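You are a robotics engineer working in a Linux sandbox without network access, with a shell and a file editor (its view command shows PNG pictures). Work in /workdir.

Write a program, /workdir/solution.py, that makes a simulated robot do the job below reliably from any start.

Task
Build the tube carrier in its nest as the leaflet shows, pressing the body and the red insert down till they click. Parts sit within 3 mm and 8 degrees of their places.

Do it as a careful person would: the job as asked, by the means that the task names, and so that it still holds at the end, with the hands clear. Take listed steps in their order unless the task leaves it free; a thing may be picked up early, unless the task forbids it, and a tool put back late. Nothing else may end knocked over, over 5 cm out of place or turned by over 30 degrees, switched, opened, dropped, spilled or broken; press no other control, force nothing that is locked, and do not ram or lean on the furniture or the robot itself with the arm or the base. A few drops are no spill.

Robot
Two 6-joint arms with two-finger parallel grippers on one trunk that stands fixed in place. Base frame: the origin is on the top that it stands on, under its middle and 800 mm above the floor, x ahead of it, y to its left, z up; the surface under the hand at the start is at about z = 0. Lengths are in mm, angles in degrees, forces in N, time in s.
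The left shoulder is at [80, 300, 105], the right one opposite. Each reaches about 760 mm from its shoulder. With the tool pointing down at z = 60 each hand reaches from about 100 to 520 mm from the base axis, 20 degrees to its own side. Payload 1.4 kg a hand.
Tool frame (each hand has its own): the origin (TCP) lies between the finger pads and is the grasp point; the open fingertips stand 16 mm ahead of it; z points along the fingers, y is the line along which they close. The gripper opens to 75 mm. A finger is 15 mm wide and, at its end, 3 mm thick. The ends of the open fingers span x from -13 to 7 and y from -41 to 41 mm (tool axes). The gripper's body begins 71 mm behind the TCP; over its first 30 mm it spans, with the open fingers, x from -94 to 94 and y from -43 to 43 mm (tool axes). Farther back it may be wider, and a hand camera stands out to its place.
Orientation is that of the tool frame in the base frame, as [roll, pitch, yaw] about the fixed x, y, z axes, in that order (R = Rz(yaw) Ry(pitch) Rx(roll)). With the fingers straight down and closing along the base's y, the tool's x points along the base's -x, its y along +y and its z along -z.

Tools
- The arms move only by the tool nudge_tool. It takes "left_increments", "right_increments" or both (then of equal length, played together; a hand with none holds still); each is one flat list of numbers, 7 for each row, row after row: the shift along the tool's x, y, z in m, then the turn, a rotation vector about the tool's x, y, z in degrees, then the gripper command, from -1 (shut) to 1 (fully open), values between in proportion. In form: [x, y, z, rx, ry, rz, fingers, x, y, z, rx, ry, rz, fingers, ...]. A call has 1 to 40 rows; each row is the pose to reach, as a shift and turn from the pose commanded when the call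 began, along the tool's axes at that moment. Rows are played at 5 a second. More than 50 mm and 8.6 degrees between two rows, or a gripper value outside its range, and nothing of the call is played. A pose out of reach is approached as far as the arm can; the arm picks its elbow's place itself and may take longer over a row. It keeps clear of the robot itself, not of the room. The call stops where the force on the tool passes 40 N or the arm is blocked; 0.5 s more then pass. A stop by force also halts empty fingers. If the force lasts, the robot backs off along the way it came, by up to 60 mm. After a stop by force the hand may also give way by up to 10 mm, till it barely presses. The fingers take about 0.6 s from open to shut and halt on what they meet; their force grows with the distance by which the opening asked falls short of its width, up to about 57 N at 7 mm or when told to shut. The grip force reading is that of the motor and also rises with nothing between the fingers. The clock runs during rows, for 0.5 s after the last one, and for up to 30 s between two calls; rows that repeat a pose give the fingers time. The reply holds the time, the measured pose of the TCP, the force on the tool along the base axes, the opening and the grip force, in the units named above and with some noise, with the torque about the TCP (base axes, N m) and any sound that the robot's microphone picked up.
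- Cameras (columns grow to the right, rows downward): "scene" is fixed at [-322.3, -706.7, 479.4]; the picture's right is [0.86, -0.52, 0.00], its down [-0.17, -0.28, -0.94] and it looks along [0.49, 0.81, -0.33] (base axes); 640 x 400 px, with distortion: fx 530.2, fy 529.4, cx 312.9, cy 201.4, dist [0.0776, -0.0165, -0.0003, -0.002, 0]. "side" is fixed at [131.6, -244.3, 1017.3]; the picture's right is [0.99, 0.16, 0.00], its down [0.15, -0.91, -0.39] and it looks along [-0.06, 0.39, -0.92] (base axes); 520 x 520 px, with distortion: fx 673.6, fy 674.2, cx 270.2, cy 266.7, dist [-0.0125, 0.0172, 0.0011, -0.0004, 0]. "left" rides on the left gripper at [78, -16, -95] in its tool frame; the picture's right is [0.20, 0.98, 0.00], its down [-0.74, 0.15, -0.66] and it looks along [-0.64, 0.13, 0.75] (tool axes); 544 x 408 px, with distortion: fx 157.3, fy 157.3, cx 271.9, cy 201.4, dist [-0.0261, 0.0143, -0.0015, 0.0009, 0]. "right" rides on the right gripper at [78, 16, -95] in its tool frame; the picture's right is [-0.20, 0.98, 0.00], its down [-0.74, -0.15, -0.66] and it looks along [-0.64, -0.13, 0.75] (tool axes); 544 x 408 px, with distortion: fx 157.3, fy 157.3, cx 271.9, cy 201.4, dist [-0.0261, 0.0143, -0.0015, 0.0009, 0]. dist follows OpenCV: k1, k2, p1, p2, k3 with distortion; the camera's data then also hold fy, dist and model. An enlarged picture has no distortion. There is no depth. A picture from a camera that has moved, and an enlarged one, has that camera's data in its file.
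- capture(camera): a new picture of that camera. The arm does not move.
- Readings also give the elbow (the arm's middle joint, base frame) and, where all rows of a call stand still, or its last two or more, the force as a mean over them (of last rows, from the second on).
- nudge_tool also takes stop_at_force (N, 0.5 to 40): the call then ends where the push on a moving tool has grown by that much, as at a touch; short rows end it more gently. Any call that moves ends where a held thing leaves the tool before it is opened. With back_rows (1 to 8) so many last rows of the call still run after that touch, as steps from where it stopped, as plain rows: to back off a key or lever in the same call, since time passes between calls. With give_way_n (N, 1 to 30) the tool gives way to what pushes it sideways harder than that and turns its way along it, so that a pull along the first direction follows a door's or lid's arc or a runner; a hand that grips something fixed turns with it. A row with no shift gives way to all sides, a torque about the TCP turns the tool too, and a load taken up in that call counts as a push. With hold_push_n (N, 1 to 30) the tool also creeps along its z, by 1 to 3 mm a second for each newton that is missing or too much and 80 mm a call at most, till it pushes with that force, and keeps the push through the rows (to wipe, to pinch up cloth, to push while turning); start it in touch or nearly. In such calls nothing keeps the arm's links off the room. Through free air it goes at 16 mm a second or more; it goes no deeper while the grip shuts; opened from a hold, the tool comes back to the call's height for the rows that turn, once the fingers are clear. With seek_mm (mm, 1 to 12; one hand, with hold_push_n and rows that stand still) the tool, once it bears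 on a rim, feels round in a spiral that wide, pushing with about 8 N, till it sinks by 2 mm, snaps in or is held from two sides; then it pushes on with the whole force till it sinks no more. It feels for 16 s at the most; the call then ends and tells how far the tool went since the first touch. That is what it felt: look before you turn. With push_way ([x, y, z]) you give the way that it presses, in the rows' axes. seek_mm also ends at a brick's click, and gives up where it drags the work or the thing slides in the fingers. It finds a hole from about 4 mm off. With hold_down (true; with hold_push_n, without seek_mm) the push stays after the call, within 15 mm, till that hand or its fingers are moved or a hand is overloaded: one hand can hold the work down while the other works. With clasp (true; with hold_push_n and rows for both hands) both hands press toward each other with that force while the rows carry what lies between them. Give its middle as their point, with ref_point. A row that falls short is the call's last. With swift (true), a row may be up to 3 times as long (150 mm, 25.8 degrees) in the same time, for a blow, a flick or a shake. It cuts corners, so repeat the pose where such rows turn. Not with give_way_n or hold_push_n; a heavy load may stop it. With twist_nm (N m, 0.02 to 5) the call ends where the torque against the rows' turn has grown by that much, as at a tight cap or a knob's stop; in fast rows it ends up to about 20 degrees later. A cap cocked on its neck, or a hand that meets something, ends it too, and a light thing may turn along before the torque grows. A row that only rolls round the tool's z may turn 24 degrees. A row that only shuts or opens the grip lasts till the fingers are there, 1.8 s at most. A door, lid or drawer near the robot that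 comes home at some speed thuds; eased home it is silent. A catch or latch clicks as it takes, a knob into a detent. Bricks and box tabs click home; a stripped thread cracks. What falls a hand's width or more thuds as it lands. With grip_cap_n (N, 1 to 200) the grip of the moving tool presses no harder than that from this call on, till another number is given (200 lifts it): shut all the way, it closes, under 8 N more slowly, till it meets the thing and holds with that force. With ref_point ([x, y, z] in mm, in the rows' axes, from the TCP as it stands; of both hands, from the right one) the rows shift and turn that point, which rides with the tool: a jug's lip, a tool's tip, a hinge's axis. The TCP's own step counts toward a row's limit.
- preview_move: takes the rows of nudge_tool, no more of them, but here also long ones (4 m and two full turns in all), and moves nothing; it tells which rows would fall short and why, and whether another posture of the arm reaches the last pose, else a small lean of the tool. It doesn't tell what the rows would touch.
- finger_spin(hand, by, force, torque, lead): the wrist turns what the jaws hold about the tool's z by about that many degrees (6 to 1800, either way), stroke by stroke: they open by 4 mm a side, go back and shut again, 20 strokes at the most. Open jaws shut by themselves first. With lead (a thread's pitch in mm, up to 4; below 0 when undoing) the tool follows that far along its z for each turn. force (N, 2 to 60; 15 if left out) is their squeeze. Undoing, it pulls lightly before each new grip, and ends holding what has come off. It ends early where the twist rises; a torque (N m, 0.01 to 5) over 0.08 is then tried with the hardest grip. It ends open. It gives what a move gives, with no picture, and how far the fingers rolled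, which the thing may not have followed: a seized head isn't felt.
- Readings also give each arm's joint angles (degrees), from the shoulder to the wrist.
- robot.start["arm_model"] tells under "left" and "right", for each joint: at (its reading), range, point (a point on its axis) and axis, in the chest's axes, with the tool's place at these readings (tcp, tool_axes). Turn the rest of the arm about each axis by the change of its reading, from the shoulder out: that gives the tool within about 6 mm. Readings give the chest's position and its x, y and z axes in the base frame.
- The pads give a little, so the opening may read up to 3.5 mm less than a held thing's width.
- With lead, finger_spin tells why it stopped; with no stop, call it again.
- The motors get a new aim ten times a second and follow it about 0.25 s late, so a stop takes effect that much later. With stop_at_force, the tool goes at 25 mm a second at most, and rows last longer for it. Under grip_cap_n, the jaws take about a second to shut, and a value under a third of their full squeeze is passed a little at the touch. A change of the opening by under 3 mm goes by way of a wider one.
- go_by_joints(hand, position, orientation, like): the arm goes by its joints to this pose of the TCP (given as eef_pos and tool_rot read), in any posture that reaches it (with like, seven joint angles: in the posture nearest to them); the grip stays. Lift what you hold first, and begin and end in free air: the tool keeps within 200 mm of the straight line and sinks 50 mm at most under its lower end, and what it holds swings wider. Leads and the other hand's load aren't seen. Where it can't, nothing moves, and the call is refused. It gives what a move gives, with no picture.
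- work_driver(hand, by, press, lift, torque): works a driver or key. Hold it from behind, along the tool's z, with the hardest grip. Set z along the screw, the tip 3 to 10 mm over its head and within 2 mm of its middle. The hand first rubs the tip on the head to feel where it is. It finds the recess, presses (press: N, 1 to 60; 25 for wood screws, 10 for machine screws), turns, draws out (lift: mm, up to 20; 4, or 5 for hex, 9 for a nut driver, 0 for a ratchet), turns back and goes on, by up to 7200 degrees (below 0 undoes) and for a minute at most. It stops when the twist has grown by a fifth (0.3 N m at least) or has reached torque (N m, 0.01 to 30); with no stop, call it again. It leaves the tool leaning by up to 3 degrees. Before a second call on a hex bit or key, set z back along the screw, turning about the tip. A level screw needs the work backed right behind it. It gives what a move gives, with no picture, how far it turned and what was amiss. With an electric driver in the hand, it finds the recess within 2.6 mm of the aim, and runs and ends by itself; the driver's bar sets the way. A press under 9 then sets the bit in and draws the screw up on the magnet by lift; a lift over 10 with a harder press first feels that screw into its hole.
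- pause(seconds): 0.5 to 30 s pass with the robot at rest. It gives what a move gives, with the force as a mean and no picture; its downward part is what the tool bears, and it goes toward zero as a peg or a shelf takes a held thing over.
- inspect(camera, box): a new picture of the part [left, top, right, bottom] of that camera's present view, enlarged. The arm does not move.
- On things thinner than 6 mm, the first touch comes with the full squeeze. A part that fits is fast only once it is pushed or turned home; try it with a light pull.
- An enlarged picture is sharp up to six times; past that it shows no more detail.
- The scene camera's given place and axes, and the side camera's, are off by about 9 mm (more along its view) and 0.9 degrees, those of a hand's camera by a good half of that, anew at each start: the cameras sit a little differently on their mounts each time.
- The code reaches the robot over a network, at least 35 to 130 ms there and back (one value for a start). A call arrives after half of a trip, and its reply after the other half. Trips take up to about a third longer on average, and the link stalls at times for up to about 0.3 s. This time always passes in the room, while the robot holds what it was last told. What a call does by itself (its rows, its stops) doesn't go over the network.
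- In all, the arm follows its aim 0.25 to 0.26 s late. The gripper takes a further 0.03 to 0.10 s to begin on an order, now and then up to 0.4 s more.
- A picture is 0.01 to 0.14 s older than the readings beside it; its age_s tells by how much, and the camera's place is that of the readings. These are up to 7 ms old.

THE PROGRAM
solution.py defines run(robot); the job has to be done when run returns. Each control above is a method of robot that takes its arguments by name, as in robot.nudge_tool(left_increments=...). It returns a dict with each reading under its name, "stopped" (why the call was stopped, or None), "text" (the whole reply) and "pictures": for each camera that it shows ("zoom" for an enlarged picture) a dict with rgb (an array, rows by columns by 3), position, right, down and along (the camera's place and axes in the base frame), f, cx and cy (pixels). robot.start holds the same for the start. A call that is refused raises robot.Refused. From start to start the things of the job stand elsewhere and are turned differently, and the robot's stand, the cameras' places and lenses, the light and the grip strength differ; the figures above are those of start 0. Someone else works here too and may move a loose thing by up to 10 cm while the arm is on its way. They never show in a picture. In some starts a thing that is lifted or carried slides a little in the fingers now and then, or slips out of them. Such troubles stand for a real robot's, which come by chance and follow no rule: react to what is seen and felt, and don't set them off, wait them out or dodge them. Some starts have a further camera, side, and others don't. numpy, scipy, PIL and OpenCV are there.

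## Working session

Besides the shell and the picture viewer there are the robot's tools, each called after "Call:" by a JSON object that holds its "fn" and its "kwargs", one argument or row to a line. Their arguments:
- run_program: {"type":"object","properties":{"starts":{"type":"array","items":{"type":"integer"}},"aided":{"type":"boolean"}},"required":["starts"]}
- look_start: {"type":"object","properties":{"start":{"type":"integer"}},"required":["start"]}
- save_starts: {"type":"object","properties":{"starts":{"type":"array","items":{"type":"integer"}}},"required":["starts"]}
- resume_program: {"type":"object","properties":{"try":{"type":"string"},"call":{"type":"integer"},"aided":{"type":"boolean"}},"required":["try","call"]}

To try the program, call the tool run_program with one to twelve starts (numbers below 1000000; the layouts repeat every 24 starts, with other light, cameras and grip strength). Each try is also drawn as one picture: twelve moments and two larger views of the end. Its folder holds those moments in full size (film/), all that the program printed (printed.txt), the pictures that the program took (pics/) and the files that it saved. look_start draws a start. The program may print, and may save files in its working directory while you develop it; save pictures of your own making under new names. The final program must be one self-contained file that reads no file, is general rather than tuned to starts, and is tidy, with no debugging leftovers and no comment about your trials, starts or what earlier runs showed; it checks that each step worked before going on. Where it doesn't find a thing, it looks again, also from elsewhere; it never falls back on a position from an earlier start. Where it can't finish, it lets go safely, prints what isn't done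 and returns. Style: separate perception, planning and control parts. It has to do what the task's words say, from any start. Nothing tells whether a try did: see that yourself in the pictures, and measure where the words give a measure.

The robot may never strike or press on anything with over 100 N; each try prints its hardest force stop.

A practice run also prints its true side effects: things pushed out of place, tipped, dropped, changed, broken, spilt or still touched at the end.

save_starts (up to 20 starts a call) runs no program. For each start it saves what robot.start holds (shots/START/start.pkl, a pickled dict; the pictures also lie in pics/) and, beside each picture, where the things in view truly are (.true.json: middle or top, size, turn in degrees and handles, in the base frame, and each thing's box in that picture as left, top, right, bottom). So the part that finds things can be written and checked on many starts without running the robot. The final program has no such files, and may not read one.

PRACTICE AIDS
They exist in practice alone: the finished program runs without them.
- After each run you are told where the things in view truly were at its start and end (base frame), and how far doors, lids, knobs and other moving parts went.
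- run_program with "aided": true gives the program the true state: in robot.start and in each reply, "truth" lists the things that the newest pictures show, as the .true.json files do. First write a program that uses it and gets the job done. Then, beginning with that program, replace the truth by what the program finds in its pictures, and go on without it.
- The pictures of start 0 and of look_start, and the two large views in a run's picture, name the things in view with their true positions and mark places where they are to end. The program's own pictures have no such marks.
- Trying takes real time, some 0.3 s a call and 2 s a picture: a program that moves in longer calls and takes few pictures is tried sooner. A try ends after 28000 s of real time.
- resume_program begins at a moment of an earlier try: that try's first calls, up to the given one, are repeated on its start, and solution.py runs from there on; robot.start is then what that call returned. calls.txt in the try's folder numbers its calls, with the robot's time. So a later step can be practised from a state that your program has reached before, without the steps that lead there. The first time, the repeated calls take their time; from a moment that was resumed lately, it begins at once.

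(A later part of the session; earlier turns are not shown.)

```bash
cd /workdir && cat src/d_detect.py src/e_eye.py src/f_kin.py
```

```text
# ======================================================================================================
# Perception: finding things on the table
# ======================================================================================================

TABLE_CORNER, TABLE_SIZE = np.array([-130, -270]), (620, 940)
TOP_RIMS = {'nest': (20.15, 26.55), 'foot': (13.4, 18.5), 'ring': (7.2, 11.7), 'capsule': (5.7,), 'body': (11, 16),
            'insert': (7, 10.5, 13.3)}


def plan_view(view, height, slant):
    """The picture's logarithm laid on a level plane at 1 mm a pixel, where that is seen with no more than a given
    slant, and the place of its first pixel."""
    x, y = np.meshgrid(*(np.arange(n, dtype=np.float32) + start for n, start in zip(TABLE_SIZE, TABLE_CORNER)))
    pixels = view.project(np.dstack([x, y, np.full_like(x, height)]))
    seen = view.shows(pixels) & (np.hypot(x - view.pose.p[0], y - view.pose.p[1]) < slant * (view.pose.p[2] - height))
    left, top, columns, rows = cv2.boundingRect(seen.astype(np.uint8))
    part = np.s_[top:top + rows + 1, left:left + columns + 1]
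    return np.log(view.colours(pixels[part]) + 20), seen[part], TABLE_CORNER + (left, top)


def annulus(radius, width):
    """A soft ring of unit weight, and the doubled angle of its normal."""
    size = int(radius + 3 * width) + 1
    y, x = np.mgrid[-size:size + 1, -size:size + 1]
    ring = np.exp(-0.5 * ((np.hypot(x, y) - radius) / width) ** 2)
    return (ring / ring.sum()).astype(np.float32), (2 * np.arctan2(y, x)).astype(np.float32)


def roundness(field, radius, width):
    """For each pixel: how well the edges on a ring about it run along that ring."""
    ring, angle = annulus(radius, width)
    return cv2.filter2D(field[0], -1, ring * np.cos(angle)) + cv2.filter2D(field[1], -1, ring * np.sin(angle))


def tint_contrast(plan, shape):
    """For each pixel: how much more of a part's tint there is within its radius than around it."""
    tint = plan @ np.float32(shape.tint)
    inside, around = annulus(0.7 * shape.radius, 1.5)[0], annulus(shape.radius + 7, 1.5)[0]
    return cv2.filter2D(tint, -1, inside) - cv2.filter2D(tint, -1, around)


def peaks(score, least, spacing, corner, height):
    """The scores and points of a plan's local maxima, the highest first."""
    rows, columns = np.nonzero((score > least) & (score == maximum_filter(score, spacing)))
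    found = [(float(score[row, column]), np.r_[corner + (column, row), height]) for row, column in zip(rows, columns)]
    return sorted(found, key=lambda peak: -peak[0])


@dataclass
class Hint:
    """A place in a wide picture that looks like the top of an upright thing."""
    name: str
    score: float
    base: np.ndarray

    @property
    def top(self):
        return self.base + SHAPES[self.name].height * Z


def hints_of(view, name):
    """Where the rims and the colour of a thing's top face show in a wide picture."""
    shape, base = SHAPES[name], NEST_PLATE * (name == 'nest')
    plan, seen, corner = plan_view(view, base + shape.height, slant=1.6)
    field = edge_field(plan, 0.8, 0.02)
    score = np.max([np.mean([roundness(field, scale * radius, 0.8) for radius in TOP_RIMS[name]], axis=0)
                    for scale in (0.9, 0.95, 1, 1.05, 1.1)], axis=0)
    if shape.tint:
        score = 0.6 * score + np.clip(tint_contrast(plan, shape), -0.3, 0.4)
    return [Hint(name, *peak) for peak in peaks(score * seen, 0.5, 21, corner, base)]


def blobs_of(view, shape):
    """Points at which a wide picture shows something of a part's size and colour, however it may lie."""
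    height, radius = 0.8 * shape.radius, np.hypot(shape.radius, 0.35 * shape.height)
    plan, seen, corner = plan_view(view, height, slant=1.4)
    score = roundness(edge_field(plan, 0.8, 0.02) * seen, radius, 0.15 * radius) * radius / 6
    if shape.tint:
        score = 0.4 * np.tanh(score) + np.tanh(1.5 * tint_contrast(plan, shape))
    return [point for _, point in peaks(score * seen, 0.7, 27, corner, height)]


def sightings(view):
    """The round things in a wide picture: for each, the hints at what it may be, the best one first."""
    groups = []
    for hint in sorted((hint for name in TOP_RIMS for hint in hints_of(view, name)), key=lambda hint: -hint.score):
        for group in groups:
            if off_line(hint.top - group[0].top, hint.top - view.pose.p) < 0.8 * SHAPES[group[0].name].radius:
                group.append(hint)
                break
        else:
            groups.append([hint])
    return groups


@dataclass
class Leaflet:
    """The leaning leaflet, as an obstacle: the frame's y runs along its lower edge and x points behind it."""
    frame: Pose
    span: tuple
    WIDTH, HEIGHT, SLOPE = 420, 270, 0.505

    def distance(self, points):
        x, y, z = np.moveaxis(self.frame.inner(points), -1, 0)
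        before = (self.SLOPE * z - x) / np.hypot(1, self.SLOPE)
        outside = np.stack([before, self.span[0] - y, y - self.span[1], z - self.HEIGHT])
        return np.linalg.norm(np.maximum(outside, 0), axis=0) + np.minimum(outside.max(axis=0), 0)

    def agrees_with(self, other, point):
        apart = self.frame.inner(point)[0] - other.frame.inner(point)[0]
        return abs(apart) < 45 and self.frame.gap(other.frame)[1] < 10


def find_leaflet(view, origin):
    """The leaflet by its lower edge: the nearest long straight line across the table, ahead of a point on it. What
    is hidden of that line counts to it."""
    plan, seen, corner = plan_view(view, origin[2], slant=2.4)
    field = np.dstack([*edge_field(plan, 1.2, 0.015), seen]).astype(np.float32)
    offsets, steps = np.arange(130, 420), np.arange(-520, 420, 4)
    window, lines = Leaflet.WIDTH // 4, []
    for yaw in np.arange(-32, 32, 0.5):
        frame = Pose(origin, turn(Z, yaw))
        first = frame.outer((offsets[0], steps[0], 0))[:2] - corner
        warp = np.column_stack([4 * frame.R[:2, 1], frame.R[:2, 0], first])
        turned = cv2.warpAffine(field, warp, (len(steps), len(offsets)), flags=cv2.INTER_LINEAR | cv2.WARP_INVERSE_MAP)
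        agreement = np.maximum(turned @ polar(1, 2 * yaw), 0)
        sums = np.cumsum(turned[..., 2] * (agreement - 0.3), axis=1)
        sums = sums[:, window:] - sums[:, :-window]
        lines += [(sums[i].max(), yaw, offsets[i], sums[i]) for i in np.nonzero(sums.max(axis=1) > 10)[0]]
    if not lines:
        return None
    best, yaw, _, _ = max(lines, key=lambda line: line[0])
    parallel = [line for line in lines if line[1] == yaw and line[0] > 0.6 * best]
    score, _, offset, row = min(parallel, key=lambda line: line[2])
    starts = steps[:-window][row > score - 2]
    return Leaflet(Pose(origin, turn(Z, yaw)) @ Pose(offset * X), (starts.min(), starts.max() + Leaflet.WIDTH))


# ======================================================================================================
# Perception: a hand's camera, and what it has seen of the table
# ======================================================================================================

class Eye:
    """Takes pictures with one hand's camera and places them by that hand's read pose."""
    PALM = [(x, y, z) for x in (-94, 7) for y in (-45, 45) for z in (-62, -101)]

    def __init__(self, robot, arm):
        self.robot, self.arm = robot, arm
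        self.lens = robot.start['pictures'][arm.side]
        given = Pose(self.lens['position'], np.transpose([self.lens[key] for key in ('right', 'down', 'along')]))
        self.nominal = self.mount = arm.pose.inverse() @ given
        self.trust = 0.0

    @property
    def pose(self):
        return self.arm.pose @ self.mount

    def fingers(self):
        return Solid(Fingers(self.arm.opening), self.arm.pose, (10, 10, 10), 0.3)

    def view(self, reply, picture):
        self.arm.listen(reply)
        return View(reply['pictures'][picture], self.pose)

    def wide(self):
        view = self.view(self.robot.capture(camera=self.arm.side), self.arm.side)
        fingers = Fingers(self.arm.opening)
        for block in (fingers.surface(-1), fingers.surface(1), self.PALM):
            view.cover(self.arm.pose.outer(block))
        return view

    def zoom(self, solids, margin):
        """An enlarged picture of the solids, with so many mm around them."""
        points = np.concatenate([s.pose.outer(s.shape.edges(s.pose.inner(self.pose.p))[0]) for s in solids])
        local = self.pose.inner(points)
        distortion = np.array(self.lens['dist'], float)
        pixels = cv2.projectPoints(local, np.zeros(3), np.zeros(3), camera_matrix(self.lens), distortion)[0][:, 0]
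        size = np.array(self.lens['rgb'].shape[1::-1])
        low, high = np.clip(pixels.min(axis=0), 0, size), np.clip(pixels.max(axis=0), 0, size)
        share = np.clip(((high - low + 2 * margin * self.lens['f'] / local[:, 2].mean()) / size).max(), 1 / 6, 0.9)
        corner = np.clip((low + high - share * size) / 2, 0, (1 - share) * size)
        box = [int(round(value)) for value in (*corner, *(corner + share * size))]
        return self.view(self.robot.inspect(camera=self.arm.side, box=box), 'zoom')

    def calibrate(self):
        """Finds where the camera truly sits, from the fingers' outline. It keeps the clearest of its tries."""
        if self.trust > 0.88:
            return
        view = self.zoom([self.fingers()], 16)
        view.pose = self.arm.pose @ self.nominal
        fingers = refine(view, search(view, [self.fingers()], 18, 18))[0]
        if fingers.support > max(self.trust, 0.6):
            self.trust, self.mount = fingers.support, fingers.pose.inverse() @ view.pose

    def identify(self, hints):
        """The thing that an enlarged picture shows at a sighting, or None."""
        guesses = [Solid(SHAPES[hint.name], Pose(hint.base), (8, 8, 8), 4) for hint in hints]
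        view = self.zoom(guesses, 12)
        likeliest = max((refine(view, search(view, [guess], 7, 22)) for guess in guesses), key=support)
        solid = best_fit(view, likeliest, 3, 8)[0]
        standing = abs(solid.pose.p[2]) < 25 and angle_between(solid.pose.axis, Z) < 12
        return solid if solid.support > 0.6 and standing else None

    def recognise(self, shape, middle, doubt, known):
        """The way in which a part rests near a point, or None if it isn't seen there. Its tint tells it from the known
        things, given as groups of solids; if it has none, their edges don't count for it."""
        view = self.zoom([Solid.about(shape, middle), *(solid for group in known for solid in group)], doubt + 8)
        others = [self.fingers()]
        for group in known:
            group = refine(view, search(view, group, 25, 20, others), others)
            if support(group) > 0.55:
                others += group
                if not shape.tint:
                    view.discount(np.concatenate([solid.outline(view, group)[0] for solid in group]))
        part = best_resting(view, shape, middle, doubt, others)
        plain = part.support > 0.6 and part.evidence > shape.radius ** 2 / (24 if shape.tint else 12)
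        return part if plain and (not shape.tint or tint_of(view, part) > 0.2) else None

    def look(self, solids, doubt, beside=()):
        """Fits solids that are within so many mm of where they are thought to be, and the part in the fingers."""
        view = self.zoom(solids + self.arm.load(), doubt + 4)
        if self.arm.held:
            self.arm.held = self.fit_held(view, solids)
        return solids and best_fit(view, solids, doubt, max(doubt, 6), [self.fingers(), *self.arm.load(), *beside])

    def fit_held(self, view, others):
        """The part in the fingers (tool frame). It is taken to have slid straight out unless more is plain to see."""
        known, others = self.arm.load()[0], [self.fingers(), *others]
        slid = replace(known, slack=(0.15, 0.15, 3), lean_slack=0.7)
        best = refine(view, search(view, [slid], 4, 0, others), others, anchor=known.pose)[0]
        if best.support < known.support - 0.05:
            free = best_fit(view, [replace(known, slack=(2, 2, 3), lean_slack=3)], 8, 4, others)[0]
            best = free if free.support > best.support + 0.1 else best
        return replace(best, pose=self.arm.pose.inverse() @ best.pose)


class Bench:
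    """What is known of the table: the nest with what is built in it, the loose parts and the obstacles."""
    NEAR = 125

    def __init__(self):
        self.seen = {}
        self.built = {}
        self.leaflet = None
        self.trunk = Solid(SHAPES['trunk'], Pose(), (10, 10, 4), 1)
        self.clutter = []
        self.upset = False      # whether loose parts may have fallen over

    def seat(self, name):
        """Where a part's underside is or belongs: on its host's axis, at its height over the nest's plate."""
        offset = self.built.get(name, self.built.get(FITS[name].host, (0, 0)))
        return self.seen['nest'].pose @ Pose((*offset, FITS[name].seat))

    def stack(self):
        """The nest and those parts in it that can be seen."""
        hidden = ('ring', 'capsule') if 'body' in self.built else ()
        return [replace(self.seen['nest'], slack=(5, 5, 5), lean_slack=2)] + [
            Solid(SHAPES[name], self.seat(name), (FITS[name].play, FITS[name].play, 0.05), 0.05)
            for name in self.built if name not in hidden]

    def measure_stack(self, eye, doubt):
        """Fits the stack to a new picture. Gives the fitted solids by name, or None if it isn't there."""
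        stack = eye.look(self.stack(), doubt)
        if support(stack) < 0.55 or abs(stack[0].pose.p[2] - NEST_PLATE) > 20:
            return None
        self.seen['nest'] = stack[0]
        for part in stack[1:]:
            fit = FITS[part.shape.name]
            host = np.array(self.built.get(fit.host, (0, 0)))
            offset = stack[0].pose.inner(part.pose.p)[:2] - host
            self.built[part.shape.name] = host + unit(offset) * min(np.linalg.norm(offset), fit.play)
        return {solid.shape.name: solid for solid in stack}

    def check_seat(self, eye, name):
        """Whether a part that has just gone into the nest is seen to sit in its place. If so, it counts as built."""
        fit = FITS[name]
        self.built[name] = self.seen['nest'].pose.inner(self.seat(name).p)[:2]
        stack = self.measure_stack(eye, 8)
        if not (stack and stack[name].support > 0.53 and
                np.linalg.norm(stack[fit.host].pose.inner(stack[name].pose.p)[:2]) < fit.play + 1.2):
            del self.built[name]
        return name in self.built

    def neighbours(self, point, within, apart):
        """The known things near a point, but for one, as groups of solids."""
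        groups = [self.stack() if name == 'nest' else [solid] for name, solid in self.seen.items() if name != apart]
        return [group for group in groups if level_distance(group[0].middle, point) < within]

    def measure_part(self, eye, name, doubt):
        """Fits a loose part to a new picture. Gives its pose; if it isn't there, forgets it and gives None."""
        part = self.seen.pop(name)
        beside = sum(self.neighbours(part.middle, 35, name), [])
        part = eye.look([replace(part, slack=(5, 5, 5), lean_slack=0.15 * part.shape.radius)], doubt, beside)[0]
        if part.support < 0.5:
            return None
        self.seen[name] = part
        return part.pose

    def settle(self, eye, name, level):
        """Slides a loose part along the line of sight toward a level that has been felt; less if that line is flat."""
        part = self.seen[name]
        ray = unit(part.middle - eye.pose.p)
        slide = np.clip(level - part.footing[2], -14, 14) * ray[2] / (ray[2] ** 2 + 0.1)
        self.seen[name] = replace(part, pose=part.pose.shifted(slide * ray))
        return self.seen[name].pose

    def recognise(self, eye, name, point, doubt):
        """Looks for a loose part near a point, however it may lie. Tells whether it is there."""
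        self.seen.pop(name, None)
        part = eye.recognise(SHAPES[name], point, doubt, self.neighbours(point, 60, name))
        if part and -25 < part.footing[2] < FITS[name].mouth + 35:
            self.seen[name] = part
        return name in self.seen

    def is_on_catch(self, part):
        """Whether a part with a catch is so far in that it only needs pressing."""
        x, y, z = self.seat(part.shape.name).inner(part.pose.p)
        return FITS[part.shape.name].clicks > 0 and np.hypot(x, y) < 4 and abs(z) < 7 and part.pose.axis[2] > 0.98

    def is_open(self, point):
        """Whether a point lies on the open table."""
        behind_leaflet = self.leaflet is not None and self.leaflet.distance(point) < -12
        return level_distance(point, self.trunk.pose.p) > 40 and not behind_leaflet

    def is_vacant(self, point):
        """Whether a loose part could stand there."""
        return self.is_open(point) and not (self.built and level_distance(point, self.seen['nest'].pose.p) < 35)

    def note(self, solid):
        if solid.shape.name not in self.built and not (self.built and solid.shape.name == 'nest'):
            self.seen[solid.shape.name] = solid

    def look_for(self, eye, wanted, view):
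        """Looks closely at all that may be one of the wanted things in a wide picture."""
        for hints in sightings(view):
            likely = [hint for hint in hints
                      if hint.name in wanted and hint.name not in self.seen and hint.score > hints[0].score - 0.15]
            known = any(level_distance(solid.pose.p, hints[0].base) < 15 for solid in self.seen.values())
            if likely and not known and self.is_vacant(likely[0].base) and (solid := eye.identify(hints)):
                self.note(solid)

    def look_for_fallen(self, eye, name, view):
        """Looks closely at all that may be a fallen part in a wide picture, and at the nest if that is near."""
        shape = SHAPES[name]
        points = [point for point in blobs_of(view, shape)
                  if self.is_open(point) and (shape.tint or not self.neighbours(point, 12, name))][:4]
        mouth = self.seat(name).outer((FITS[name].mouth - FITS[name].seat + shape.height / 4) * Z)
        if level_distance(mouth, view.pose.p) < self.NEAR and view.shows(view.project(mouth)):
            points.insert(0, mouth)
        return any(self.recognise(eye, name, point, 15) for point in points)

    def refresh(self, eye, name):
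        """Measures a loose part and all that stands near it anew, since the readings err differently in each pose."""
        view, place = eye.wide(), self.seen[name].footing

        def near(point):
            return level_distance(point, place) < self.NEAR and view.shows(view.project(point))

        if self.built and near(self.seen['nest'].pose.p):
            self.measure_stack(eye, 25)
        if self.upset:
            self.recognise(eye, name, self.seen[name].middle, 25)
        else:
            self.measure_part(eye, name, 25)
        if name not in self.seen:
            return
        place = self.seen[name].footing
        if near(self.trunk.pose.p + 40 * unit(place - self.trunk.pose.p)):
            trunk = Solid(SHAPES['trunk'], Pose(place[2] * Z, lean(Z, upward(self.seen[name].pose))), (10, 10, 3), 0.5)
            trunk = refine(view, search(view, [trunk], 30, 10, [eye.fingers()]), [eye.fingers()])[0]
            self.trunk = trunk if trunk.support > 0.5 else self.trunk
        self.clutter = []
        for hints in reversed(sightings(view)):
            point = hints[0].base
            if near(point) and hints[0].score > 0.6 and self.is_vacant(point) and level_distance(point, place) > 20:
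                solid = eye.identify(hints)
                if solid and solid.shape.name != name:
                    self.note(solid)
                elif hints[0].score > 0.8:
                    self.clutter.append(Solid(SHAPES[hints[0].name], Pose(point)))
        if self.leaflet and self.leaflet.distance(place) < self.NEAR:
            leaflet = find_leaflet(view, eye.arm.kinematics.base + place[2] * Z)
            if leaflet and leaflet.agrees_with(self.leaflet, place):
                self.leaflet = Leaflet(leaflet.frame, self.leaflet.span)


# ======================================================================================================
# Planning: the arm's kinematics
# ======================================================================================================

class Kinematics:
    """One arm, from the robot's own description of it. All methods work on many postures at once."""

    def __init__(self, model, chest):
        self.joints = [i for i, axis in enumerate(model['axis']) if np.any(axis)]
        self.home, self.range, points, axes = (np.array(model[key], float)[self.joints]
                                               for key in ('at', 'range', 'point', 'axis'))
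        self.points, self.axes = chest.outer(points), unit(axes) @ chest.R.T
        self.tool = chest @ Pose(model['tcp'], np.transpose(model['tool_axes']))
        self.base = self.points[0] * (1, 1, 0)

    def forward(self, angles):
        """The tool's places and axes, and the joints' points and axes."""
        R, p = np.tile(np.eye(3), (len(angles), 1, 1)), np.zeros((len(angles), 3))
        points, axes = [], []
        for point, axis, angle in zip(self.points, self.axes, (angles - self.home).T):
            points.append(R @ point + p)
            axes.append(R @ axis)
            R = R @ turn(axis, angle[:, None])
            p = points[-1] - R @ point
        return R @ self.tool.p + p, R @ self.tool.R, np.stack(points, axis=1), np.stack(axes, axis=1)

    def inverse(self, poses, spare):
        """The elbow-up joint angles for tool poses, so many degrees short of the limits, and whether they get there."""
        p, R = np.array([pose.p for pose in poses]), np.array([pose.R for pose in poses])
        azimuth = np.degrees(np.arctan2(p[:, 1] - self.base[1], p[:, 0] - self.base[0]))
        heading = np.degrees(np.arctan2(-R[:, 0, 1], R[:, 1, 1]))
        angles = np.tile([0.0, 10, 110, 60, 90, 0], (len(poses), 1))
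        angles[:, 0] = azimuth * np.sign(self.axes[0, 2])
        angles[:, 5] = wrap(heading - azimuth) * np.sign(self.axes[5, 2])
        for _ in range(20):
            now_p, now_R, points, axes = self.forward(angles)
            miss = np.hstack([p - now_p, 200 * np.radians(rotation_vector(R @ now_R.transpose(0, 2, 1)))])
            if np.abs(miss).max() < 0.1:
                break
            slopes = np.concatenate([np.cross(axes, now_p[:, None] - points), 200 * axes], axis=2)
            damped = slopes @ slopes.transpose(0, 2, 1) + 25 * np.eye(6)
            step = np.linalg.solve(damped, slopes @ miss[..., None])[..., 0]
            step = np.degrees(step) * np.minimum(1, 0.45 / np.maximum(np.abs(step).max(axis=1, keepdims=True), 1e-9))
            angles = np.clip(angles + step, self.range[:, 0] + spare, self.range[:, 1] - spare)
        return angles, np.linalg.norm(miss, axis=1) < 0.5
```

```bash
cd /workdir && cat src/g_plan.py src/h_arm.py
```

```text
# ======================================================================================================
# Planning: clearance, grips and paths
# ======================================================================================================

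TRAVEL_HEIGHT = 105.0
GRIP_ROOMS = 16, 9, 37      # how much wider than a part the fingers open: freely, in tight places, and astride
LEANS = -35, 42             # the pitches at which palm and camera still clear the table


@dataclass
class Post:
    """An upright cylinder on the table."""
    centre: np.ndarray
    radius: float
    top: float

    def distance(self, points):
        side = np.linalg.norm(points[..., :2] - self.centre[:2], axis=-1) - self.radius
        above = points[..., 2] - self.top
        return np.hypot(np.maximum(side, 0), np.maximum(above, 0)) + np.minimum(np.maximum(side, above), 0)


@dataclass
class Rod:
    """All that lies within a radius of a line between two points."""
    start: np.ndarray
    end: np.ndarray
    radius: float

    def distance(self, points):
        line, offset = self.end - self.start, points - self.start
        share = np.clip((offset * line).sum(axis=-1) / (line * line).sum(axis=-1), 0, 1)
        return np.linalg.norm(offset - share[..., None] * line, axis=-1) - self.radius


def obstacles_on(bench, apart=None):
    """The trunk with its pole and the room under its head, the leaflet, and the things on the table but for the one
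    that the hand is going to."""
    trunk = bench.trunk.pose.p
    solids = [solid for name, solid in bench.seen.items() if name not in (apart, 'nest')] + bench.clutter
    if apart != 'nest' and 'nest' in bench.seen:
        solids += bench.stack()
    return [Post(trunk, 53, trunk[2] + 68), Post(trunk, 37, trunk[2] + 105),
            Rod(trunk + 100 * Z, trunk + (-190, 0, 550), 24), Rod(trunk + (-45, 0, 400), trunk + (-120, 0, 620), 85),
            *(Post(solid.middle, solid.extent[0], solid.middle[2] + solid.extent[1]) for solid in solids),
            *([bench.leaflet] if bench.leaflet else [])]


def hand_balls(opening, mount, held=None):
    """Centres (tool frame) and radii of balls that make up the hand and what it holds."""
    fingers = Fingers(opening)
    balls = [(*point, 0) for side in (-1, 1) for point in fingers.surface(side)]
    if held:
        balls += [(*held.pose.outer(polar(held.shape.radius, azimuth, z)), 0)
                  for azimuth in range(0, 360, 45) for z in (0, held.shape.height)]
    balls += [(x, y, -86, 18) for x in np.linspace(-80, -7, 5) for y in np.linspace(-29, 29, 4)]
    balls += [(-44, 0, -115, 33), (-44, 0, -145, 33), (*(mount.p + (4, 0, -7)), 21)]
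    balls += [(share * mount.p[0], share * mount.p[1], -122, 18) for share in (0, 0.25, 0.5, 0.75)]
    balls = np.array(balls, float)
    return balls[:, :3], balls[:, 3]


def pointing_down(heading, pitch):
    """Tool axes with the camera on the side against the heading, and the fingers pitched toward the heading."""
    return turn(Z, heading) @ turn(Y, -pitch) @ np.diag([-1.0, 1, -1])


def bearing(pose):
    """The heading and pitch of a tool that points about down."""
    heading = np.degrees(np.arctan2(-pose.R[0, 1], pose.R[1, 1]))
    return heading, np.degrees(np.arctan2(pose.axis @ polar(1, heading), -pose.axis[2]))


def end_hold(shape, pitch):
    """How a standing part is to lie in the tool frame when it is gripped."""
    up, tip = pointing_down(0, pitch)[2], np.array([0.5, 0, Fingers.TIP])
    top = min(Fingers.CORNERS @ up) + FITS[shape.name].grip_depth
    return Solid.about(shape, tip + up * (top - shape.height / 2 - up @ tip), up)


def is_endwise(axis):
    """Whether the fingers close on the two ends of a part with this axis (tool frame)."""
    return abs(axis[1]) > 0.7


def between_pads(axis):
    """The direction that a part's axis (tool frame) takes when the fingers shut on it."""
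    return unit(axis * ((0, 1, 0) if is_endwise(axis) else (1, 0, 1)))


def faces_hand(axis):
    """Whether it is a part's top end, rather than its underside, that the fingers take."""
    return axis[2] < 0.15


def side_hold(shape, axis):
    """How a fallen part is to lie in the tool frame when it is gripped, for about a given direction of its axis."""
    axis, pad = between_pads(axis), np.array([0.5, 0, Fingers.TIP - min(shape.radius - 4.5, 3.5)])
    along = 0 if is_endwise(axis) else (shape.height / 2 - 4.5) * (1 if faces_hand(axis) else -1)
    return Solid.about(shape, pad - along * axis, axis)


def grip_width(held):
    axis = held.pose.axis
    return held.shape.height if is_endwise(axis) else 2 * held.shape.end_radius(faces_hand(axis))


def gripped(part):
    """How a part (tool frame) comes to lie when the fingers shut on it."""
    axis = between_pads(part.pose.axis)
    flipped = part.shape.reversible and axis[2] > 0
    return Solid.about(part.shape, part.middle * (1, 0, 1), -axis if flipped else axis, support=1.0)


def upright_pitch(held):
    """The hand's pitch at which what it holds stands upright; half a turn where there is none."""
    x, _, z = held.pose.axis
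    return 180 if is_endwise(held.pose.axis) else np.degrees(np.arctan2(-x, -z))


def fingertips_over(held):
    """How far the fingertips are over the underside of the part that they hold."""
    return min(held.pose.inner(Fingers.CORNERS)[:, 2])


def aligned(hand, hold, target):
    """The hand's pose, with the least turn, that puts a hold (tool frame) on a target's point and along its axis."""
    R = lean(hand.R @ hold.axis, target.axis) @ hand.R
    return Pose(target.p - R @ hold.p, R)


@dataclass
class Approach:
    """A way straight down: the part as held, the fingers' opening, the poses at its end and at its beginning, the
    least clearance and how good it is."""
    hold: Solid
    opening: float
    pose: Pose
    hover: Pose
    clearance: float
    merit: float


class Planner:
    """Chooses poses and paths for one arm that keep it clear of the given obstacles and of itself."""
    PITCHES = (0, -10, 10, -20, 20, -28)
    ROLLS = range(-130, 131, 10)
    LOOKOUTS = ((185, -10, 0), (185, -45, 0), (185, -85, 0), (310, -68, 0), (185, 40, 0), (320, -62, -45),
                (185, -28, 25), (185, -65, 25), (330, -78, 20), (260, -30, -35), (185, -108, 0), (185, 15, -25),
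                (260, 50, 0), (185, 75, 0))     # radius, azimuth, roll

    def __init__(self, kinematics, eye):
        self.kinematics, self.eye = kinematics, eye
        self.base = kinematics.base

    def azimuth(self, point):
        return np.degrees(np.arctan2(point[1] - self.base[1], point[0] - self.base[0]))

    def stance(self, pose):
        """A pose as radius and azimuth from the arm's base, height, the wrist's roll and pitch."""
        azimuth, (heading, pitch) = self.azimuth(pose.p), bearing(pose)
        return np.array([np.linalg.norm((pose.p - self.base)[:2]), azimuth, pose.p[2], wrap(heading - azimuth), pitch])

    def pose(self, stance):
        radius, azimuth, height, roll, pitch = stance
        return Pose(self.base + polar(radius, azimuth, height), pointing_down(azimuth + roll, pitch))

    def lookouts(self):
        """Poses from which the camera sees the table piece by piece."""
        inward = np.sign(self.base[1])
        return [self.pose((radius, inward * azimuth, 125 - 0.1 * (radius - 185), inward * roll, 0))
                for radius, azimuth, roll in self.LOOKOUTS]

    def body(self, angles):
        """This arm at its present angles, as obstacles to the other one."""
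        tcp, _, points, _ = (part[0] for part in self.kinematics.forward(angles[None]))
        chain = [self.base, *points[1:], tcp]
        return [Rod(start, end, radius) for start, end, radius in zip(chain, chain[1:], (48, 40, 40, 45, 50, 75))]

    def clearance(self, poses, opening, obstacles, held=None):
        """For each pose the least distance from hand and wrist to anything; minus infinity where out of reach."""
        angles, reached = self.kinematics.inverse(poses, spare=5)
        joints = self.kinematics.forward(angles)[2]
        centres, radii = hand_balls(opening, self.eye.mount, held)
        centres = np.concatenate([[pose.outer(centres) for pose in poses], joints[:, 3:5]], axis=1)
        radii = np.r_[radii, 42, 62]
        shoulder, elbow = joints[:, 1:2], joints[:, 2:3]
        own = [*(Post(self.base + (-10, y, 0), 58, 60) for y in (-65, 0, 65)),
               Rod(shoulder - 25 * Z, shoulder, 42), Rod(shoulder, elbow, 32)]
        least = np.min([(thing.distance(centres) - radii).min(axis=1) for thing in (*own, *obstacles)], axis=0)
        return np.where(reached, least, -np.inf)

    def rate(self, hold, poses, room, obstacles, lift=30):
        """The approaches that end at these poses, from at least so far above."""
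        opening = grip_width(hold) + room
        hovers = [pose.shifted(max(TRAVEL_HEIGHT - pose.p[2], lift) * Z) for pose in poses]
        columns = [pose.toward(hover, share) for pose, hover in zip(poses, hovers) for share in (0, 0.2, 0.5, 1)]
        clearance = self.clearance(columns, opening, obstacles).reshape(len(poses), -1).min(axis=1)
        rolls = np.abs([self.stance(pose)[3] for pose in poses])
        merit = np.minimum(clearance, 12 + 0.25 * (np.minimum(clearance, 28) - 12)) - 0.02 * rolls
        return [Approach(hold, opening, *way) for way in zip(poses, hovers, clearance, merit)]

    def end_approaches(self, hold, target, room, obstacles, lift=30):
        """Ways down to an upright target from all sides; a pitched hand counts less."""
        hands = [Pose(R=pointing_down(self.azimuth(target.p) + roll, 0)) for roll in self.ROLLS]
        ways = self.rate(hold, [aligned(hand, hold.pose, target) for hand in hands], room, obstacles, lift)
        return [replace(way, merit=way.merit - 0.25 * abs(upright_pitch(hold))) for way in ways]

    def side_approaches(self, part, room, obstacles):
        """Ways down to a fallen part; the nearer to upright it can then be turned, the more they count."""
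        ways = []
        for pitch in (LEANS[0], -22, 0, 22, 33, LEANS[1]):
            for roll in self.ROLLS:
                hand = Pose(R=pointing_down(self.azimuth(part.middle) + roll, pitch))
                hold = side_hold(part.shape, part.pose.axis @ hand.R)
                if angle_between(hand.R @ hold.pose.axis, part.pose.axis) < (13 if is_endwise(hold.pose.axis) else 6):
                    way, = self.rate(hold, [aligned(hand, hold.pose, part.pose)], room, obstacles)
                    upright = upright_pitch(gripped(hold))
                    ways.append(replace(way, merit=way.merit - 0.1 * abs(upright - np.clip(upright, *LEANS))))
        return ways

    def free_places(self, held, start, obstacles):
        """Ways to set a part down on the table, as upright as can be and with room to lean back for the next grip."""
        upright, inward = upright_pitch(held), np.sign(self.base[1])
        pitch = 0 if is_endwise(held.pose.axis) else np.clip(upright, *LEANS)
        stances = [(radius, inward * azimuth, 22, roll) for radius in (170, 210, 250) for azimuth in range(-60, 21, 16)
                   for roll in range(-120, 121, 30)]
        ways = self.rate(held, [self.pose((*stance, pitch)) for stance in stances], GRIP_ROOMS[0], obstacles)
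        next_pitch = 0 if abs(upright - pitch) < 30 else 0.8 * LEANS[int(pitch < 0)]
        onward = self.rate(held, [self.pose((*stance, next_pitch)) for stance in stances], GRIP_ROOMS[0], obstacles)
        for way, then in zip(ways, onward):
            space = min(thing.distance(way.pose.p * (1, 1, 0)) for thing in obstacles) - 40
            way.merit = min(way.merit, then.merit, space) - 0.01 * level_distance(way.pose.p, start.p)
        return ways

    def sweep(self, start, end):
        """Poses from one to another that go round the arm's base, in steps that make a row each."""
        a, b = self.stance(start), self.stance(end)
        change = np.abs(b - a)
        length = np.linalg.norm([change[0], np.radians(change[1]) * max(a[0], b[0]), change[2]])
        count = 1 + int(max(length / 30, np.hypot(abs(b[1] + b[3] - a[1] - a[3]), change[4]) / 6))
        tilts = [Pose(R=self.pose(stance).R.T @ pose.R) for stance, pose in ((a, start), (b, end))]
        shares = np.arange(1, count + 1) / count
        return [self.pose(a + share * (b - a)) @ tilts[0].toward(tilts[1], share) for share in shares]

    def paths(self, start, end, opening, obstacles, held):
        """The direct way if that is about as clear as its ends, then the best of the ways by a stop between."""
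        def least(poses):
            return self.clearance(poses, opening, obstacles, held).min()

        ends = [least([pose]) for pose in (start, end)]
        wanted = min([15] + [value - 2 for value in ends if np.isfinite(value)])
        direct, a, b = self.sweep(start, end), self.stance(start), self.stance(end)
        if least(direct) >= wanted:
            yield direct
        stops = [self.pose((radius, azimuth, max(a[2], b[2], TRAVEL_HEIGHT), roll, 0))
                 for radius in (130, 160, 190, 230, 280, 340)
                 for azimuth in (a[1], (a[1] + b[1]) / 2, b[1])
                 for roll in {a[3], b[3], 0}]
        detours = [self.sweep(start, stop) + self.sweep(stop, end) for stop in stops]
        rated = [(least(path), path) for path in (direct, *detours)]
        rated.sort(key=lambda entry: 0.02 * len(entry[1]) - min(entry[0], wanted))
        yield from (path for clearance, path in rated[:12] if clearance > min(0, wanted))


# ======================================================================================================
# Control: one arm
# ======================================================================================================

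class Arm:
    """Moves one arm. Every move is the difference from the pose that it reads to the pose that is wanted."""
    FULL_OPENING = 75.0
    ROWS = 40           # the most that a call takes
    GRIP_FORCE, PRESS_LIMIT = 40, 28
    STIFFNESS = 1.0     # N for each mm that the aim lies beyond what the hand touches

    def __init__(self, robot, side):
        self.robot, self.side = robot, side
        start = robot.start
        chest = Pose(start['chest position'], np.transpose(start['chest axes']))
        self.kinematics = Kinematics(start['arm_model'][side], chest)
        self.jaws = self.FULL_OPENING
        self.held, self.width = None, 0.0
        self.catches = 0
        self.read(start)
        self.eye = Eye(robot, self)
        self.planner = Planner(self.kinematics, self.eye)

    def read(self, reply):
        def value(name):
            return np.array(reply[f'{self.side}_{name}'], float)

        self.pose = Pose(value('eef_pos'), Rotation.from_euler('xyz', value('tool_rot'), degrees=True).as_matrix())
        self.angles = value('joint angles')[self.kinematics.joints]
        self.force, self.opening = value('wrist_force'), float(value('opening'))
        self.listen(reply)

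    def listen(self, reply):
        """Counts the catches that have snapped in and have not popped out again."""
        sounds = str(reply.get('heard') or '')
        self.catches = max(0, self.catches + sounds.count('snap') - sounds.count('pop'))

    def load(self):
        """The part in the fingers, in the base frame, as a list that may be empty."""
        return moved([self.held], self.pose) if self.held else []

    def rows(self, origin, poses):
        """The robot's argument for a move through the poses. Its rotation vectors grow on beyond half a turn."""
        rows, last = [], np.zeros(3)
        for step in (origin.inverse() @ pose for pose in poses):
            twist = rotation_vector(step.R)
            last = twist - 360 * unit(twist) * (np.linalg.norm(twist - last) > 180)
            rows.append((*step.p / 1000, *last, 2 * self.jaws / self.FULL_OPENING - 1))
        return {f'{self.side}_increments': np.ravel(rows).tolist()}

    def allows(self, poses):
        """Whether the robot itself finds a path to be in reach and clear of its body."""
        rows = self.rows(self.pose, poses[::-1 - len(poses) // (self.ROWS + 1)][::-1])
        return 'fall short' not in self.robot.preview_move(**rows)['text']

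    def play(self, poses, **options):
        """Runs through the poses, a row each. Tells whether it got through all of them."""
        origin = self.pose
        for first in range(0, len(poses), self.ROWS):
            batch = poses[first:first + self.ROWS]
            reply = self.robot.nudge_tool(**self.rows(origin, batch), **options)
            self.read(reply)
            if self.held and self.opening < self.width - 4:
                name, self.held = self.held.shape.name, None
                raise Failure(f'the {name} is not in the fingers')
            if reply['stopped'] or 'out of reach' in reply['text']:
                return False
            origin = batch[-1]
        return True

    def line(self, goal, step=20.0, **options):
        distance, angle = self.pose.gap(goal)
        count = 1 + int(max(distance / step, angle / 5))
        return self.play([self.pose.toward(goal, (i + 1) / count) for i in range(count)], **options)

    def shift(self, shift):
        return self.line(self.pose.shifted(shift))

    def feel(self, shift, force=6):
        """Moves slowly and stops at a touch. Tells whether the way was free."""
        return self.line(self.pose.shifted(shift), 2.0, stop_at_force=force)

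    def bring(self, hold, target, turning):
        """Brings a hold (tool frame) to a target. Small errors are made up only in part and without turning, since
        the soft joints stick and then overshoot."""
        if turning and angle_between((self.pose @ hold).axis, target.axis) > 1.5:
            self.line(aligned(self.pose, hold, target))
        for _ in range(3):
            miss = target.p - (self.pose @ hold).p
            if np.linalg.norm(miss) > 0.8:
                self.shift(miss * (1 if np.hypot(*miss[:2]) > 3 else (0.65, 0.65, 1)))
        if np.linalg.norm(target.p - (self.pose @ hold).p) > 8:
            raise Failure('the hand does not get there')

    def press(self, way, catches):
        """Presses harder step by step till so many catches hold, and no longer, since bending pops them out again."""
        for _ in range(16):
            if self.catches >= catches or -self.force @ way > self.PRESS_LIMIT:
                break
            self.shift(4 * way)
        self.ease()
        return self.catches >= catches

    def ease(self):
        """Takes the strain out of the arm, so that it doesn't spring when the fingers open."""
        for _ in range(5):
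            if np.linalg.norm(self.force) > 2:
                self.shift(self.force / self.STIFFNESS)

    def set_jaws(self, opening):
        self.jaws = float(np.clip(opening, 0, self.FULL_OPENING))
        self.play([self.pose] * 2, grip_cap_n=self.GRIP_FORCE)

    def shut_on(self, part):
        """Shuts the fingers on a part (tool frame). Tells whether they have stopped at its width."""
        self.set_jaws(0)
        if abs(self.opening + 1 - grip_width(part)) < 3:
            self.held, self.width = gripped(part), self.opening
        return self.held is not None

    def let_go(self, width=0):
        """Opens the fingers clear of what they hold, and of a given width."""
        self.ease()
        self.held = None
        self.set_jaws(max(self.opening, width) + 12)

    def rise(self):
        if self.pose.p[2] < TRAVEL_HEIGHT - 8:
            self.shift((TRAVEL_HEIGHT - self.pose.p[2]) * Z)

    def travel(self, goal, obstacles):
        """Goes through free air to a pose at travelling height. Tells whether it got there."""
        paths = self.planner.paths(self.pose, goal, max(self.jaws, self.opening), obstacles, self.held)
        path = next(filter(self.allows, paths), None)
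        return path is not None and self.play(path) and (self.pose.gap(goal)[0] < 5 or self.line(goal))
```

```bash
cd /workdir && cat src/i_job.py; cat dev/an52.py; cat dev/resume65.py; cat dev/brief.sh
```

```text
# ======================================================================================================
# The job
# ======================================================================================================

class Builder:
    """Carries out the leaflet's steps, and checks each one."""
    ATTEMPTS = 15
    LEAST_CLEARANCE = -2

    def __init__(self, robot):
        self.arm, self.idle = Arm(robot, 'left'), Arm(robot, 'right')
        self.mishaps = (Failure, robot.Refused)
        self.bench = Bench()
        self.shunned = []
        self.done = []

    def obstacles(self, apart=None):
        return obstacles_on(self.bench, apart) + self.idle.planner.body(self.idle.angles)

    def go(self, pose):
        if not self.arm.travel(pose, self.obstacles()):
            self.shunned.append(pose)
            raise Failure('the way is blocked')

    # ---- finding things

    def lookouts(self):
        """Opens the fingers and takes the hand to one clear lookout after another."""
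        arm = self.arm
        for lookout in arm.planner.lookouts():
            arm.jaws = arm.FULL_OPENING
            obstacles = self.obstacles()
            if arm.planner.clearance([lookout], arm.jaws, obstacles)[0] > 12 and arm.travel(lookout, obstacles):
                yield lookout

    def survey(self, wanted):
        """Looks from where the hand is, then from the lookouts, till the wanted things are found."""
        eye, bench, lookouts = self.arm.eye, self.bench, self.lookouts()

        def missing():
            return [name for name in wanted if name not in bench.seen]

        while missing():
            eye.calibrate()
            view = eye.wide()
            bench.leaflet = bench.leaflet or find_leaflet(view, self.arm.kinematics.base)
            bench.look_for(eye, missing(), view)
            for name in missing():
                if bench.upset and name in FITS:
                    bench.look_for_fallen(eye, name, view)
            if missing() and next(lookouts, None) is None:
                return

    def find(self, name):
        """Looks for a thing till it is found. Failing that, the hand ends over the nest, where it may have fallen."""
        self.survey([name])
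        if name not in self.bench.seen:
            if name in FITS:
                self.go(self.way_to_seat(end_hold(SHAPES[name], 0)).hover)
            raise Failure(f'cannot find the {name}')

    # ---- choosing ways

    def best(self, ways):
        return max(ways, key=self.merit)

    def merit(self, way):
        """An approach that is like one that has failed counts less."""
        return way.merit - 6 * sum(distance < 40 and angle < 25 for distance, angle in map(way.hover.gap, self.shunned))

    def best_allowed(self, ways):
        """The best way down that the robot itself finds clear of its body; failing that the best, marked down."""
        arm, ranked = self.arm, sorted(ways, key=self.merit, reverse=True)
        allowed = (way for way in ranked[:25] if arm.allows([*arm.planner.sweep(arm.pose, way.hover), way.pose]))
        return next(allowed, replace(ranked[0], merit=ranked[0].merit - 20))

    def way_to_seat(self, hold):
        fit, seat = FITS[hold.shape.name], self.bench.seat(hold.shape.name)
        lift = fit.mouth - fit.seat + 22
        return self.best(self.arm.planner.end_approaches(hold, seat, GRIP_ROOMS[0], self.obstacles('nest'), lift))

    def ways_to_standing(self, part, room):
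        """Approaches to an upright part, rated by the room both to pick it up and to put it in."""
        planner, ways = self.arm.planner, []
        for pitch in planner.PITCHES:
            hold = end_hold(part.shape, pitch)
            onward = self.way_to_seat(hold)
            ways += [replace(way, merit=min(way.merit, onward.merit) + 0.1 * way.merit)
                     for way in planner.end_approaches(hold, part.pose, room, self.obstacles(part.shape.name))]
            if self.merit(self.best(ways)) > 12:
                break
        return ways

    def ways_to_part(self, name):
        """The approaches to a loose part that have room enough."""
        part, ways = self.bench.seen[name], []
        for room in GRIP_ROOMS:
            if part.pose.axis[2] > 0.9:
                found = self.ways_to_standing(part, room)
            else:
                found = self.arm.planner.side_approaches(part, room, self.obstacles(name))
            ways += [way for way in found if way.clearance > self.LEAST_CLEARANCE]
            if ways and self.best(ways).clearance > 5:
                break
        return ways

    # ---- steering by sight

    def line_up(self, hold, target, above, measure, within):
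        """Steps down toward a point so far above a target, looking after each step, till the hold is close over it.
        The measure gives the target anew; so does this method."""
        for gap, doubt in ((20, 8), (7, 5), (4.5, 3), (3.5, 3), (2.5, 3), (2.5, 3), (2.5, 3)):
            self.arm.bring(hold(), target.shifted((above + gap) * upward(target)), turning=gap > 5)
            target = measure(doubt)
            if gap < 5 and off_line((self.arm.pose @ hold()).p - target.p, upward(target)) < within:
                break
        return target

    # ---- picking up

    def hover(self, way):
        self.arm.jaws = way.opening
        self.go(way.hover)

    def get_over(self, name):
        """Brings the open hand over a loose part, and gives the approach that suits what it sees from there."""
        arm, bench = self.arm, self.bench
        for tolerance in (3, 6, 12, 24):
            self.find(name)
            if not (ways := self.ways_to_part(name)):
                del bench.seen[name]
                raise Failure(f'there is no room to grip the {name}')
            way = self.best_allowed(ways)
            self.hover(way)
            bench.refresh(arm.eye, name)
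            ways = self.ways_to_part(name) if name in bench.seen else []
            close = [way for way in ways if max(arm.pose.gap(way.hover)) < 40]
            if not close:
                self.shunned.append(way.hover)
            elif self.merit(way := self.best_allowed(close)) > self.merit(self.best_allowed(ways)) - tolerance:
                self.hover(way)
                return way
        raise Failure(f'cannot get over the {name}')

    def measure_part(self, name, doubt):
        pose = self.bench.measure_part(self.arm.eye, name, doubt)
        if pose is None:
            raise Failure(f'the {name} has moved')
        return pose

    def lower_by_sight(self, name, hold, target):
        """Lowers a hold onto its part. Tells whether it got there without meeting anything."""
        arm = self.arm
        for _ in range(3):
            if not arm.feel(target.p - (arm.pose @ hold).p):
                return np.linalg.norm(self.measure_part(name, 3).p - (arm.pose @ hold).p) < 3.5
            arm.bring(hold, target, turning=False)
            target = self.measure_part(name, 3)
            if np.all(np.abs(arm.pose.inner(target.p) - hold.p) < (1.5, 2, 1)):
                break
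        return True

    def lower_by_touch(self, name, hold, lift):
        """Feels for the table beside a low part, corrects by it what sight says, and ends so far over it."""
        arm = self.arm
        arm.feel(self.bench.seen[name].pose.p - (arm.pose @ hold).p - 12 * Z)
        arm.ease()
        level = arm.pose.outer(Fingers.CORNERS)[:, 2].min()
        arm.shift(lift * Z)
        self.measure_part(name, 3)
        arm.shift((self.bench.settle(arm.eye, name, level).p - (arm.pose @ hold).p) * (1, 1, 0))

    def grip(self, way):
        """Lowers the open fingers round a part, and shuts them on it."""
        arm, hold, name = self.arm, way.hold.pose, way.hold.shape.name
        part = self.bench.seen[name]
        tips = min((way.pose.outer(Fingers.CORNERS) - part.footing) @ upward(part.pose))
        measure = partial(self.measure_part, name)
        target = self.line_up(lambda: hold, measure(15), 2 * part.extent[1] - tips, measure, 1.5)
        if tips < 5:
            self.lower_by_touch(name, hold, 1.5)
        elif not self.lower_by_sight(name, hold, target):
            if tips > 7:
                raise Failure(f'the fingers met something at the {name}')
            arm.ease()
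            self.lower_by_touch(name, hold, 5)
        if not arm.shut_on(moved([self.bench.seen[name]], arm.pose.inverse())[0]):
            raise Failure(f'the fingers missed the {name}')

    def pick(self, name):
        """Grips a part and lifts it, unless it only needs pressing."""
        arm = self.arm
        way = self.get_over(name)
        self.shunned.append(way.hover)
        self.grip(way)
        self.shunned.pop()
        part = self.bench.seen.pop(name)
        if not self.bench.is_on_catch(part):
            arm.shift(20 * upward(part.pose))
            arm.eye.look([], 6)
            arm.rise()

    def set_down(self):
        """Puts the part in the fingers on a free place on the table, as upright as the hand can lean."""
        arm = self.arm
        self.go(self.best(arm.planner.free_places(arm.held, arm.pose, self.obstacles())).hover)
        arm.shift((25 - arm.load()[0].footing[2]) * Z)
        arm.feel(-55 * Z)
        part = arm.load()[0]
        arm.let_go()
        arm.rise()
        self.bench.seen[part.shape.name] = Solid(part.shape, Pose(part.footing))

    def fetch(self, name):
        """Gets a part into the fingers the right way up. One that has fallen over is turned upright stage by stage."""
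        for _ in range(6):
            if not self.arm.held:
                self.pick(name)
            if abs(upright_pitch(self.arm.held)) < 33:
                return
            self.set_down()
        raise Failure(f'cannot turn the {name} upright')

    # ---- putting in

    def measure_seat(self, name, doubt):
        if not any(self.bench.measure_stack(self.arm.eye, within) for within in (doubt, 2 * doubt + 10)):
            raise Failure('the nest is not as expected')
        return self.bench.seat(name)

    def put_in(self, name):
        """Brings the part in the fingers into its host, as far as it goes without force or as the fingers allow."""
        arm, fit = self.arm, FITS[name]
        mouth, seat = fit.mouth - fit.seat, self.measure_seat(name, 25)
        for _ in range(4):
            seat = self.line_up(lambda: arm.held.pose, seat, mouth, partial(self.measure_seat, name), 0.8)
            for _ in range(3):
                rest = max(fit.catch, fit.rim - fit.seat + 1 - fingertips_over(arm.held))
                free = arm.feel(seat.outer((rest - 1) * Z) - arm.load()[0].pose.p)
                seat = self.measure_seat(name, 3)
                height = seat.inner(arm.load()[0].pose.p)[2]
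                if height < rest + 1.5 or not free:
                    break
            if height < rest + 2.5:
                return
            arm.ease()
            arm.shift((mouth + 12 - height) * seat.axis)
        raise Failure(f'the {name} does not go in')

    def click_in(self, name):
        """Presses a part down till it clicks. If a catch is still open, it presses the part under it too, if that has
        one: it may have popped out, and takes again only under the fingers."""
        arm, fit = self.arm, FITS[name]
        up = self.bench.seat(name).axis
        if not arm.press(-up, fit.clicks) and FITS[fit.host].clicks:
            host, seat = SHAPES[fit.host], self.bench.seat(fit.host)
            arm.let_go(2 * host.radius)
            arm.feel((host.height - 10 - seat.inner(arm.pose.outer(Fingers.CORNERS))[:, 2].min()) * up)
            if arm.shut_on(Solid(host, arm.pose.inverse() @ seat)):
                arm.press(-up, fit.clicks)

    def place(self, name):
        """Puts the part in the fingers in, presses it home if it has a catch, and lets it go."""
        arm, fit = self.arm, FITS[name]
        if not self.bench.is_on_catch(arm.load()[0]):
            way = self.way_to_seat(arm.held)
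            self.go(way.hover)
            self.shunned.append(way.hover)
            self.put_in(name)
            self.shunned.pop()
        if fit.clicks and fingertips_over(arm.held) > fit.rim - fit.seat + 0.5:
            self.click_in(name)
        arm.let_go()
        arm.shift(30 * self.bench.seat(name).axis)

    def sits(self, name):
        """Whether a part that left the fingers over the nest is in its place. One with a catch has to have clicked."""
        arm, bench = self.arm, self.bench
        if arm.held or 'nest' not in bench.seen or level_distance(arm.pose.p, bench.seen['nest'].pose.p) > 60:
            return False
        possible = arm.catches >= FITS[name].clicks
        seated = possible and bench.check_seat(arm.eye, name)
        arm.rise()
        return seated or possible and bench.check_seat(arm.eye, name)

    # ---- the whole

    def recover(self):
        """Frees the hand after a step has gone wrong."""
        arm = self.arm
        arm.ease()
        if not arm.held and arm.jaws < arm.opening + 6:
            arm.set_jaws(max(arm.opening, arm.width) + 12)
        arm.rise()

    def add(self, name):
        """Tries till a part sits in its place."""
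        trouble = None
        for attempt in range(self.ATTEMPTS):
            try:
                if attempt:
                    self.bench.upset = True
                    self.recover()
                    if self.sits(name):
                        return
                    if self.arm.held and attempt % 3 == 2:
                        self.set_down()
                self.find('nest')
                self.fetch(name)
                self.place(name)
                if self.sits(name):
                    return
                raise Failure(f'the {name} does not sit in its place')
            except self.mishaps as mishap:
                trouble = mishap
        raise Failure(trouble)

    def build(self):
        self.survey(('nest', *ORDER))
        for name in ORDER:
            self.add(name)
            self.done.append(name)

    def withdraw(self):
        """Sets down what the hand still holds, and takes it away from the nest."""
        self.recover()
        if self.arm.held:
            self.set_down()
        for lookout in self.lookouts():
            if not self.bench.neighbours(lookout.p, 80, None):
                return


def run(robot):
    builder = Builder(robot)
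    try:
        builder.build()
    except builder.mishaps as mishap:
        print(f'Not put in: {", ".join(ORDER[len(builder.done):])} ({mishap}).')
    try:
        builder.withdraw()
    except builder.mishaps as mishap:
        print(f'The hand is not clear: {mishap}.')
exec(open('/workdir/dev/show.py').read().split("if __name__")[0])
ims=[]
for tag,n in (('039_start65',22),('038_start65',53),('038_start65',112),('039_start65',49),('039_start65',544),('039_start65',96)):
    L,F=shots(tag); v,ss,_=shot(L,F,n); c=v.project(ss[0].middle); h=1.7*6*v.focal/np.linalg.norm(ss[0].middle-v.pose.p); k=120/h
    ims.append(label(cv2.warpAffine((255*(v.rgb[:,:,::-1]/255)**.7).astype('uint8'),np.array([[k,0,120-k*c[0]],[0,k,120-k*c[1]]]),(240,240),flags=cv2.INTER_CUBIC),str(n)))
sheet(ims,6)
import re
S=[]
for d in sorted(glob.glob('/workdir/runs/034_*')):
    L,F=shots(d.split('/')[-1]); ns=[int(m[1]) for m in re.finditer(r'#(\d+) look capsule p.*in tool',open(d+'/trace.txt').read())]
    S+=[shot(L,F,n) for n in ns[-3::2]]
L,F=shots('038_start65'); A=[shot(L,F,n) for n in (37,43,53,84,108)]
for face,ch,H in ((5.05,.9,12),(4.8,.9,12),(4.6,.9,12),(4.8,1.2,12),(4.8,.6,12),(5.3,.6,12),(5.05,.5,12),(5.05,.9,12.3),(5.05,.9,11.7)):
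    sh=Turned('capsule',[(0,0),(face,0),(5.9,ch),(5.9,H-ch),(face,H),(0,H)],tint=(-.7,0,.7),reversible=True)
    f=lambda S:[best_fit(v,[Solid(sh,ss[0].pose,(5,5,5),2)],3,6,o)[0] for v,ss,o in S]
    a=f(S); b=f(A)
    print(face,ch,H,'oblique sup %.3f dz %.1f'%(np.mean([x.support for x in a]),np.mean([x.middle[2]-s[1][0].middle[2] for x,s in zip(a,S)])),'axial',' '.join('%.2f@%.0f'%(x.support,x.footing[2]) for x in b))
_first = pickle.load(open('/workdir/shots/65/start.pkl', 'rb'))
def _run_from(robot):
    now = robot.robot.pause(seconds=0.5)
    robot.start = _first
    b = Builder(robot); b.arm.read(now); b.arm.jaws = 75
    b.arm.rise(); b.arm.set_jaws(75)
    b.survey(('body', 'insert'))
    b.bench.seen.pop('foot', None); b.bench.seen.pop('ring', None)
    b.bench.seen.setdefault('nest', Solid(SHAPES['nest'], Pose((183, 49, 6))))
    b.bench.built = {'foot': np.zeros(2), 'ring': np.zeros(2)}
    b.bench.upset = True
    b.add('capsule')
run = _run_from
#!/bin/bash
# brief.sh RUN : ways, failures and falls short only
grep -E "way \[|!!|short|shut|== grip|== set_down|heard|ecognise" $(ls -d /workdir/runs/*$1 | tail -1)/trace.txt | sed -E 's/  +/ /g; s/\[ /[/g' | sed -E "s/ F\[[^]]*\]//; s/\{'[^:]*: .row [0-9]+ \(row [0-9]+: the arm would meet the robot.s body;/BODY/; s/ t[0-9]+ l n[0-9]+//; s/lean\[[^]]*\]//; s/near.*-> //; s/ and 0.0 degrees.*//; s/ p\[[^]]*\]  sup/ sup/" | cut -c1-110
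```

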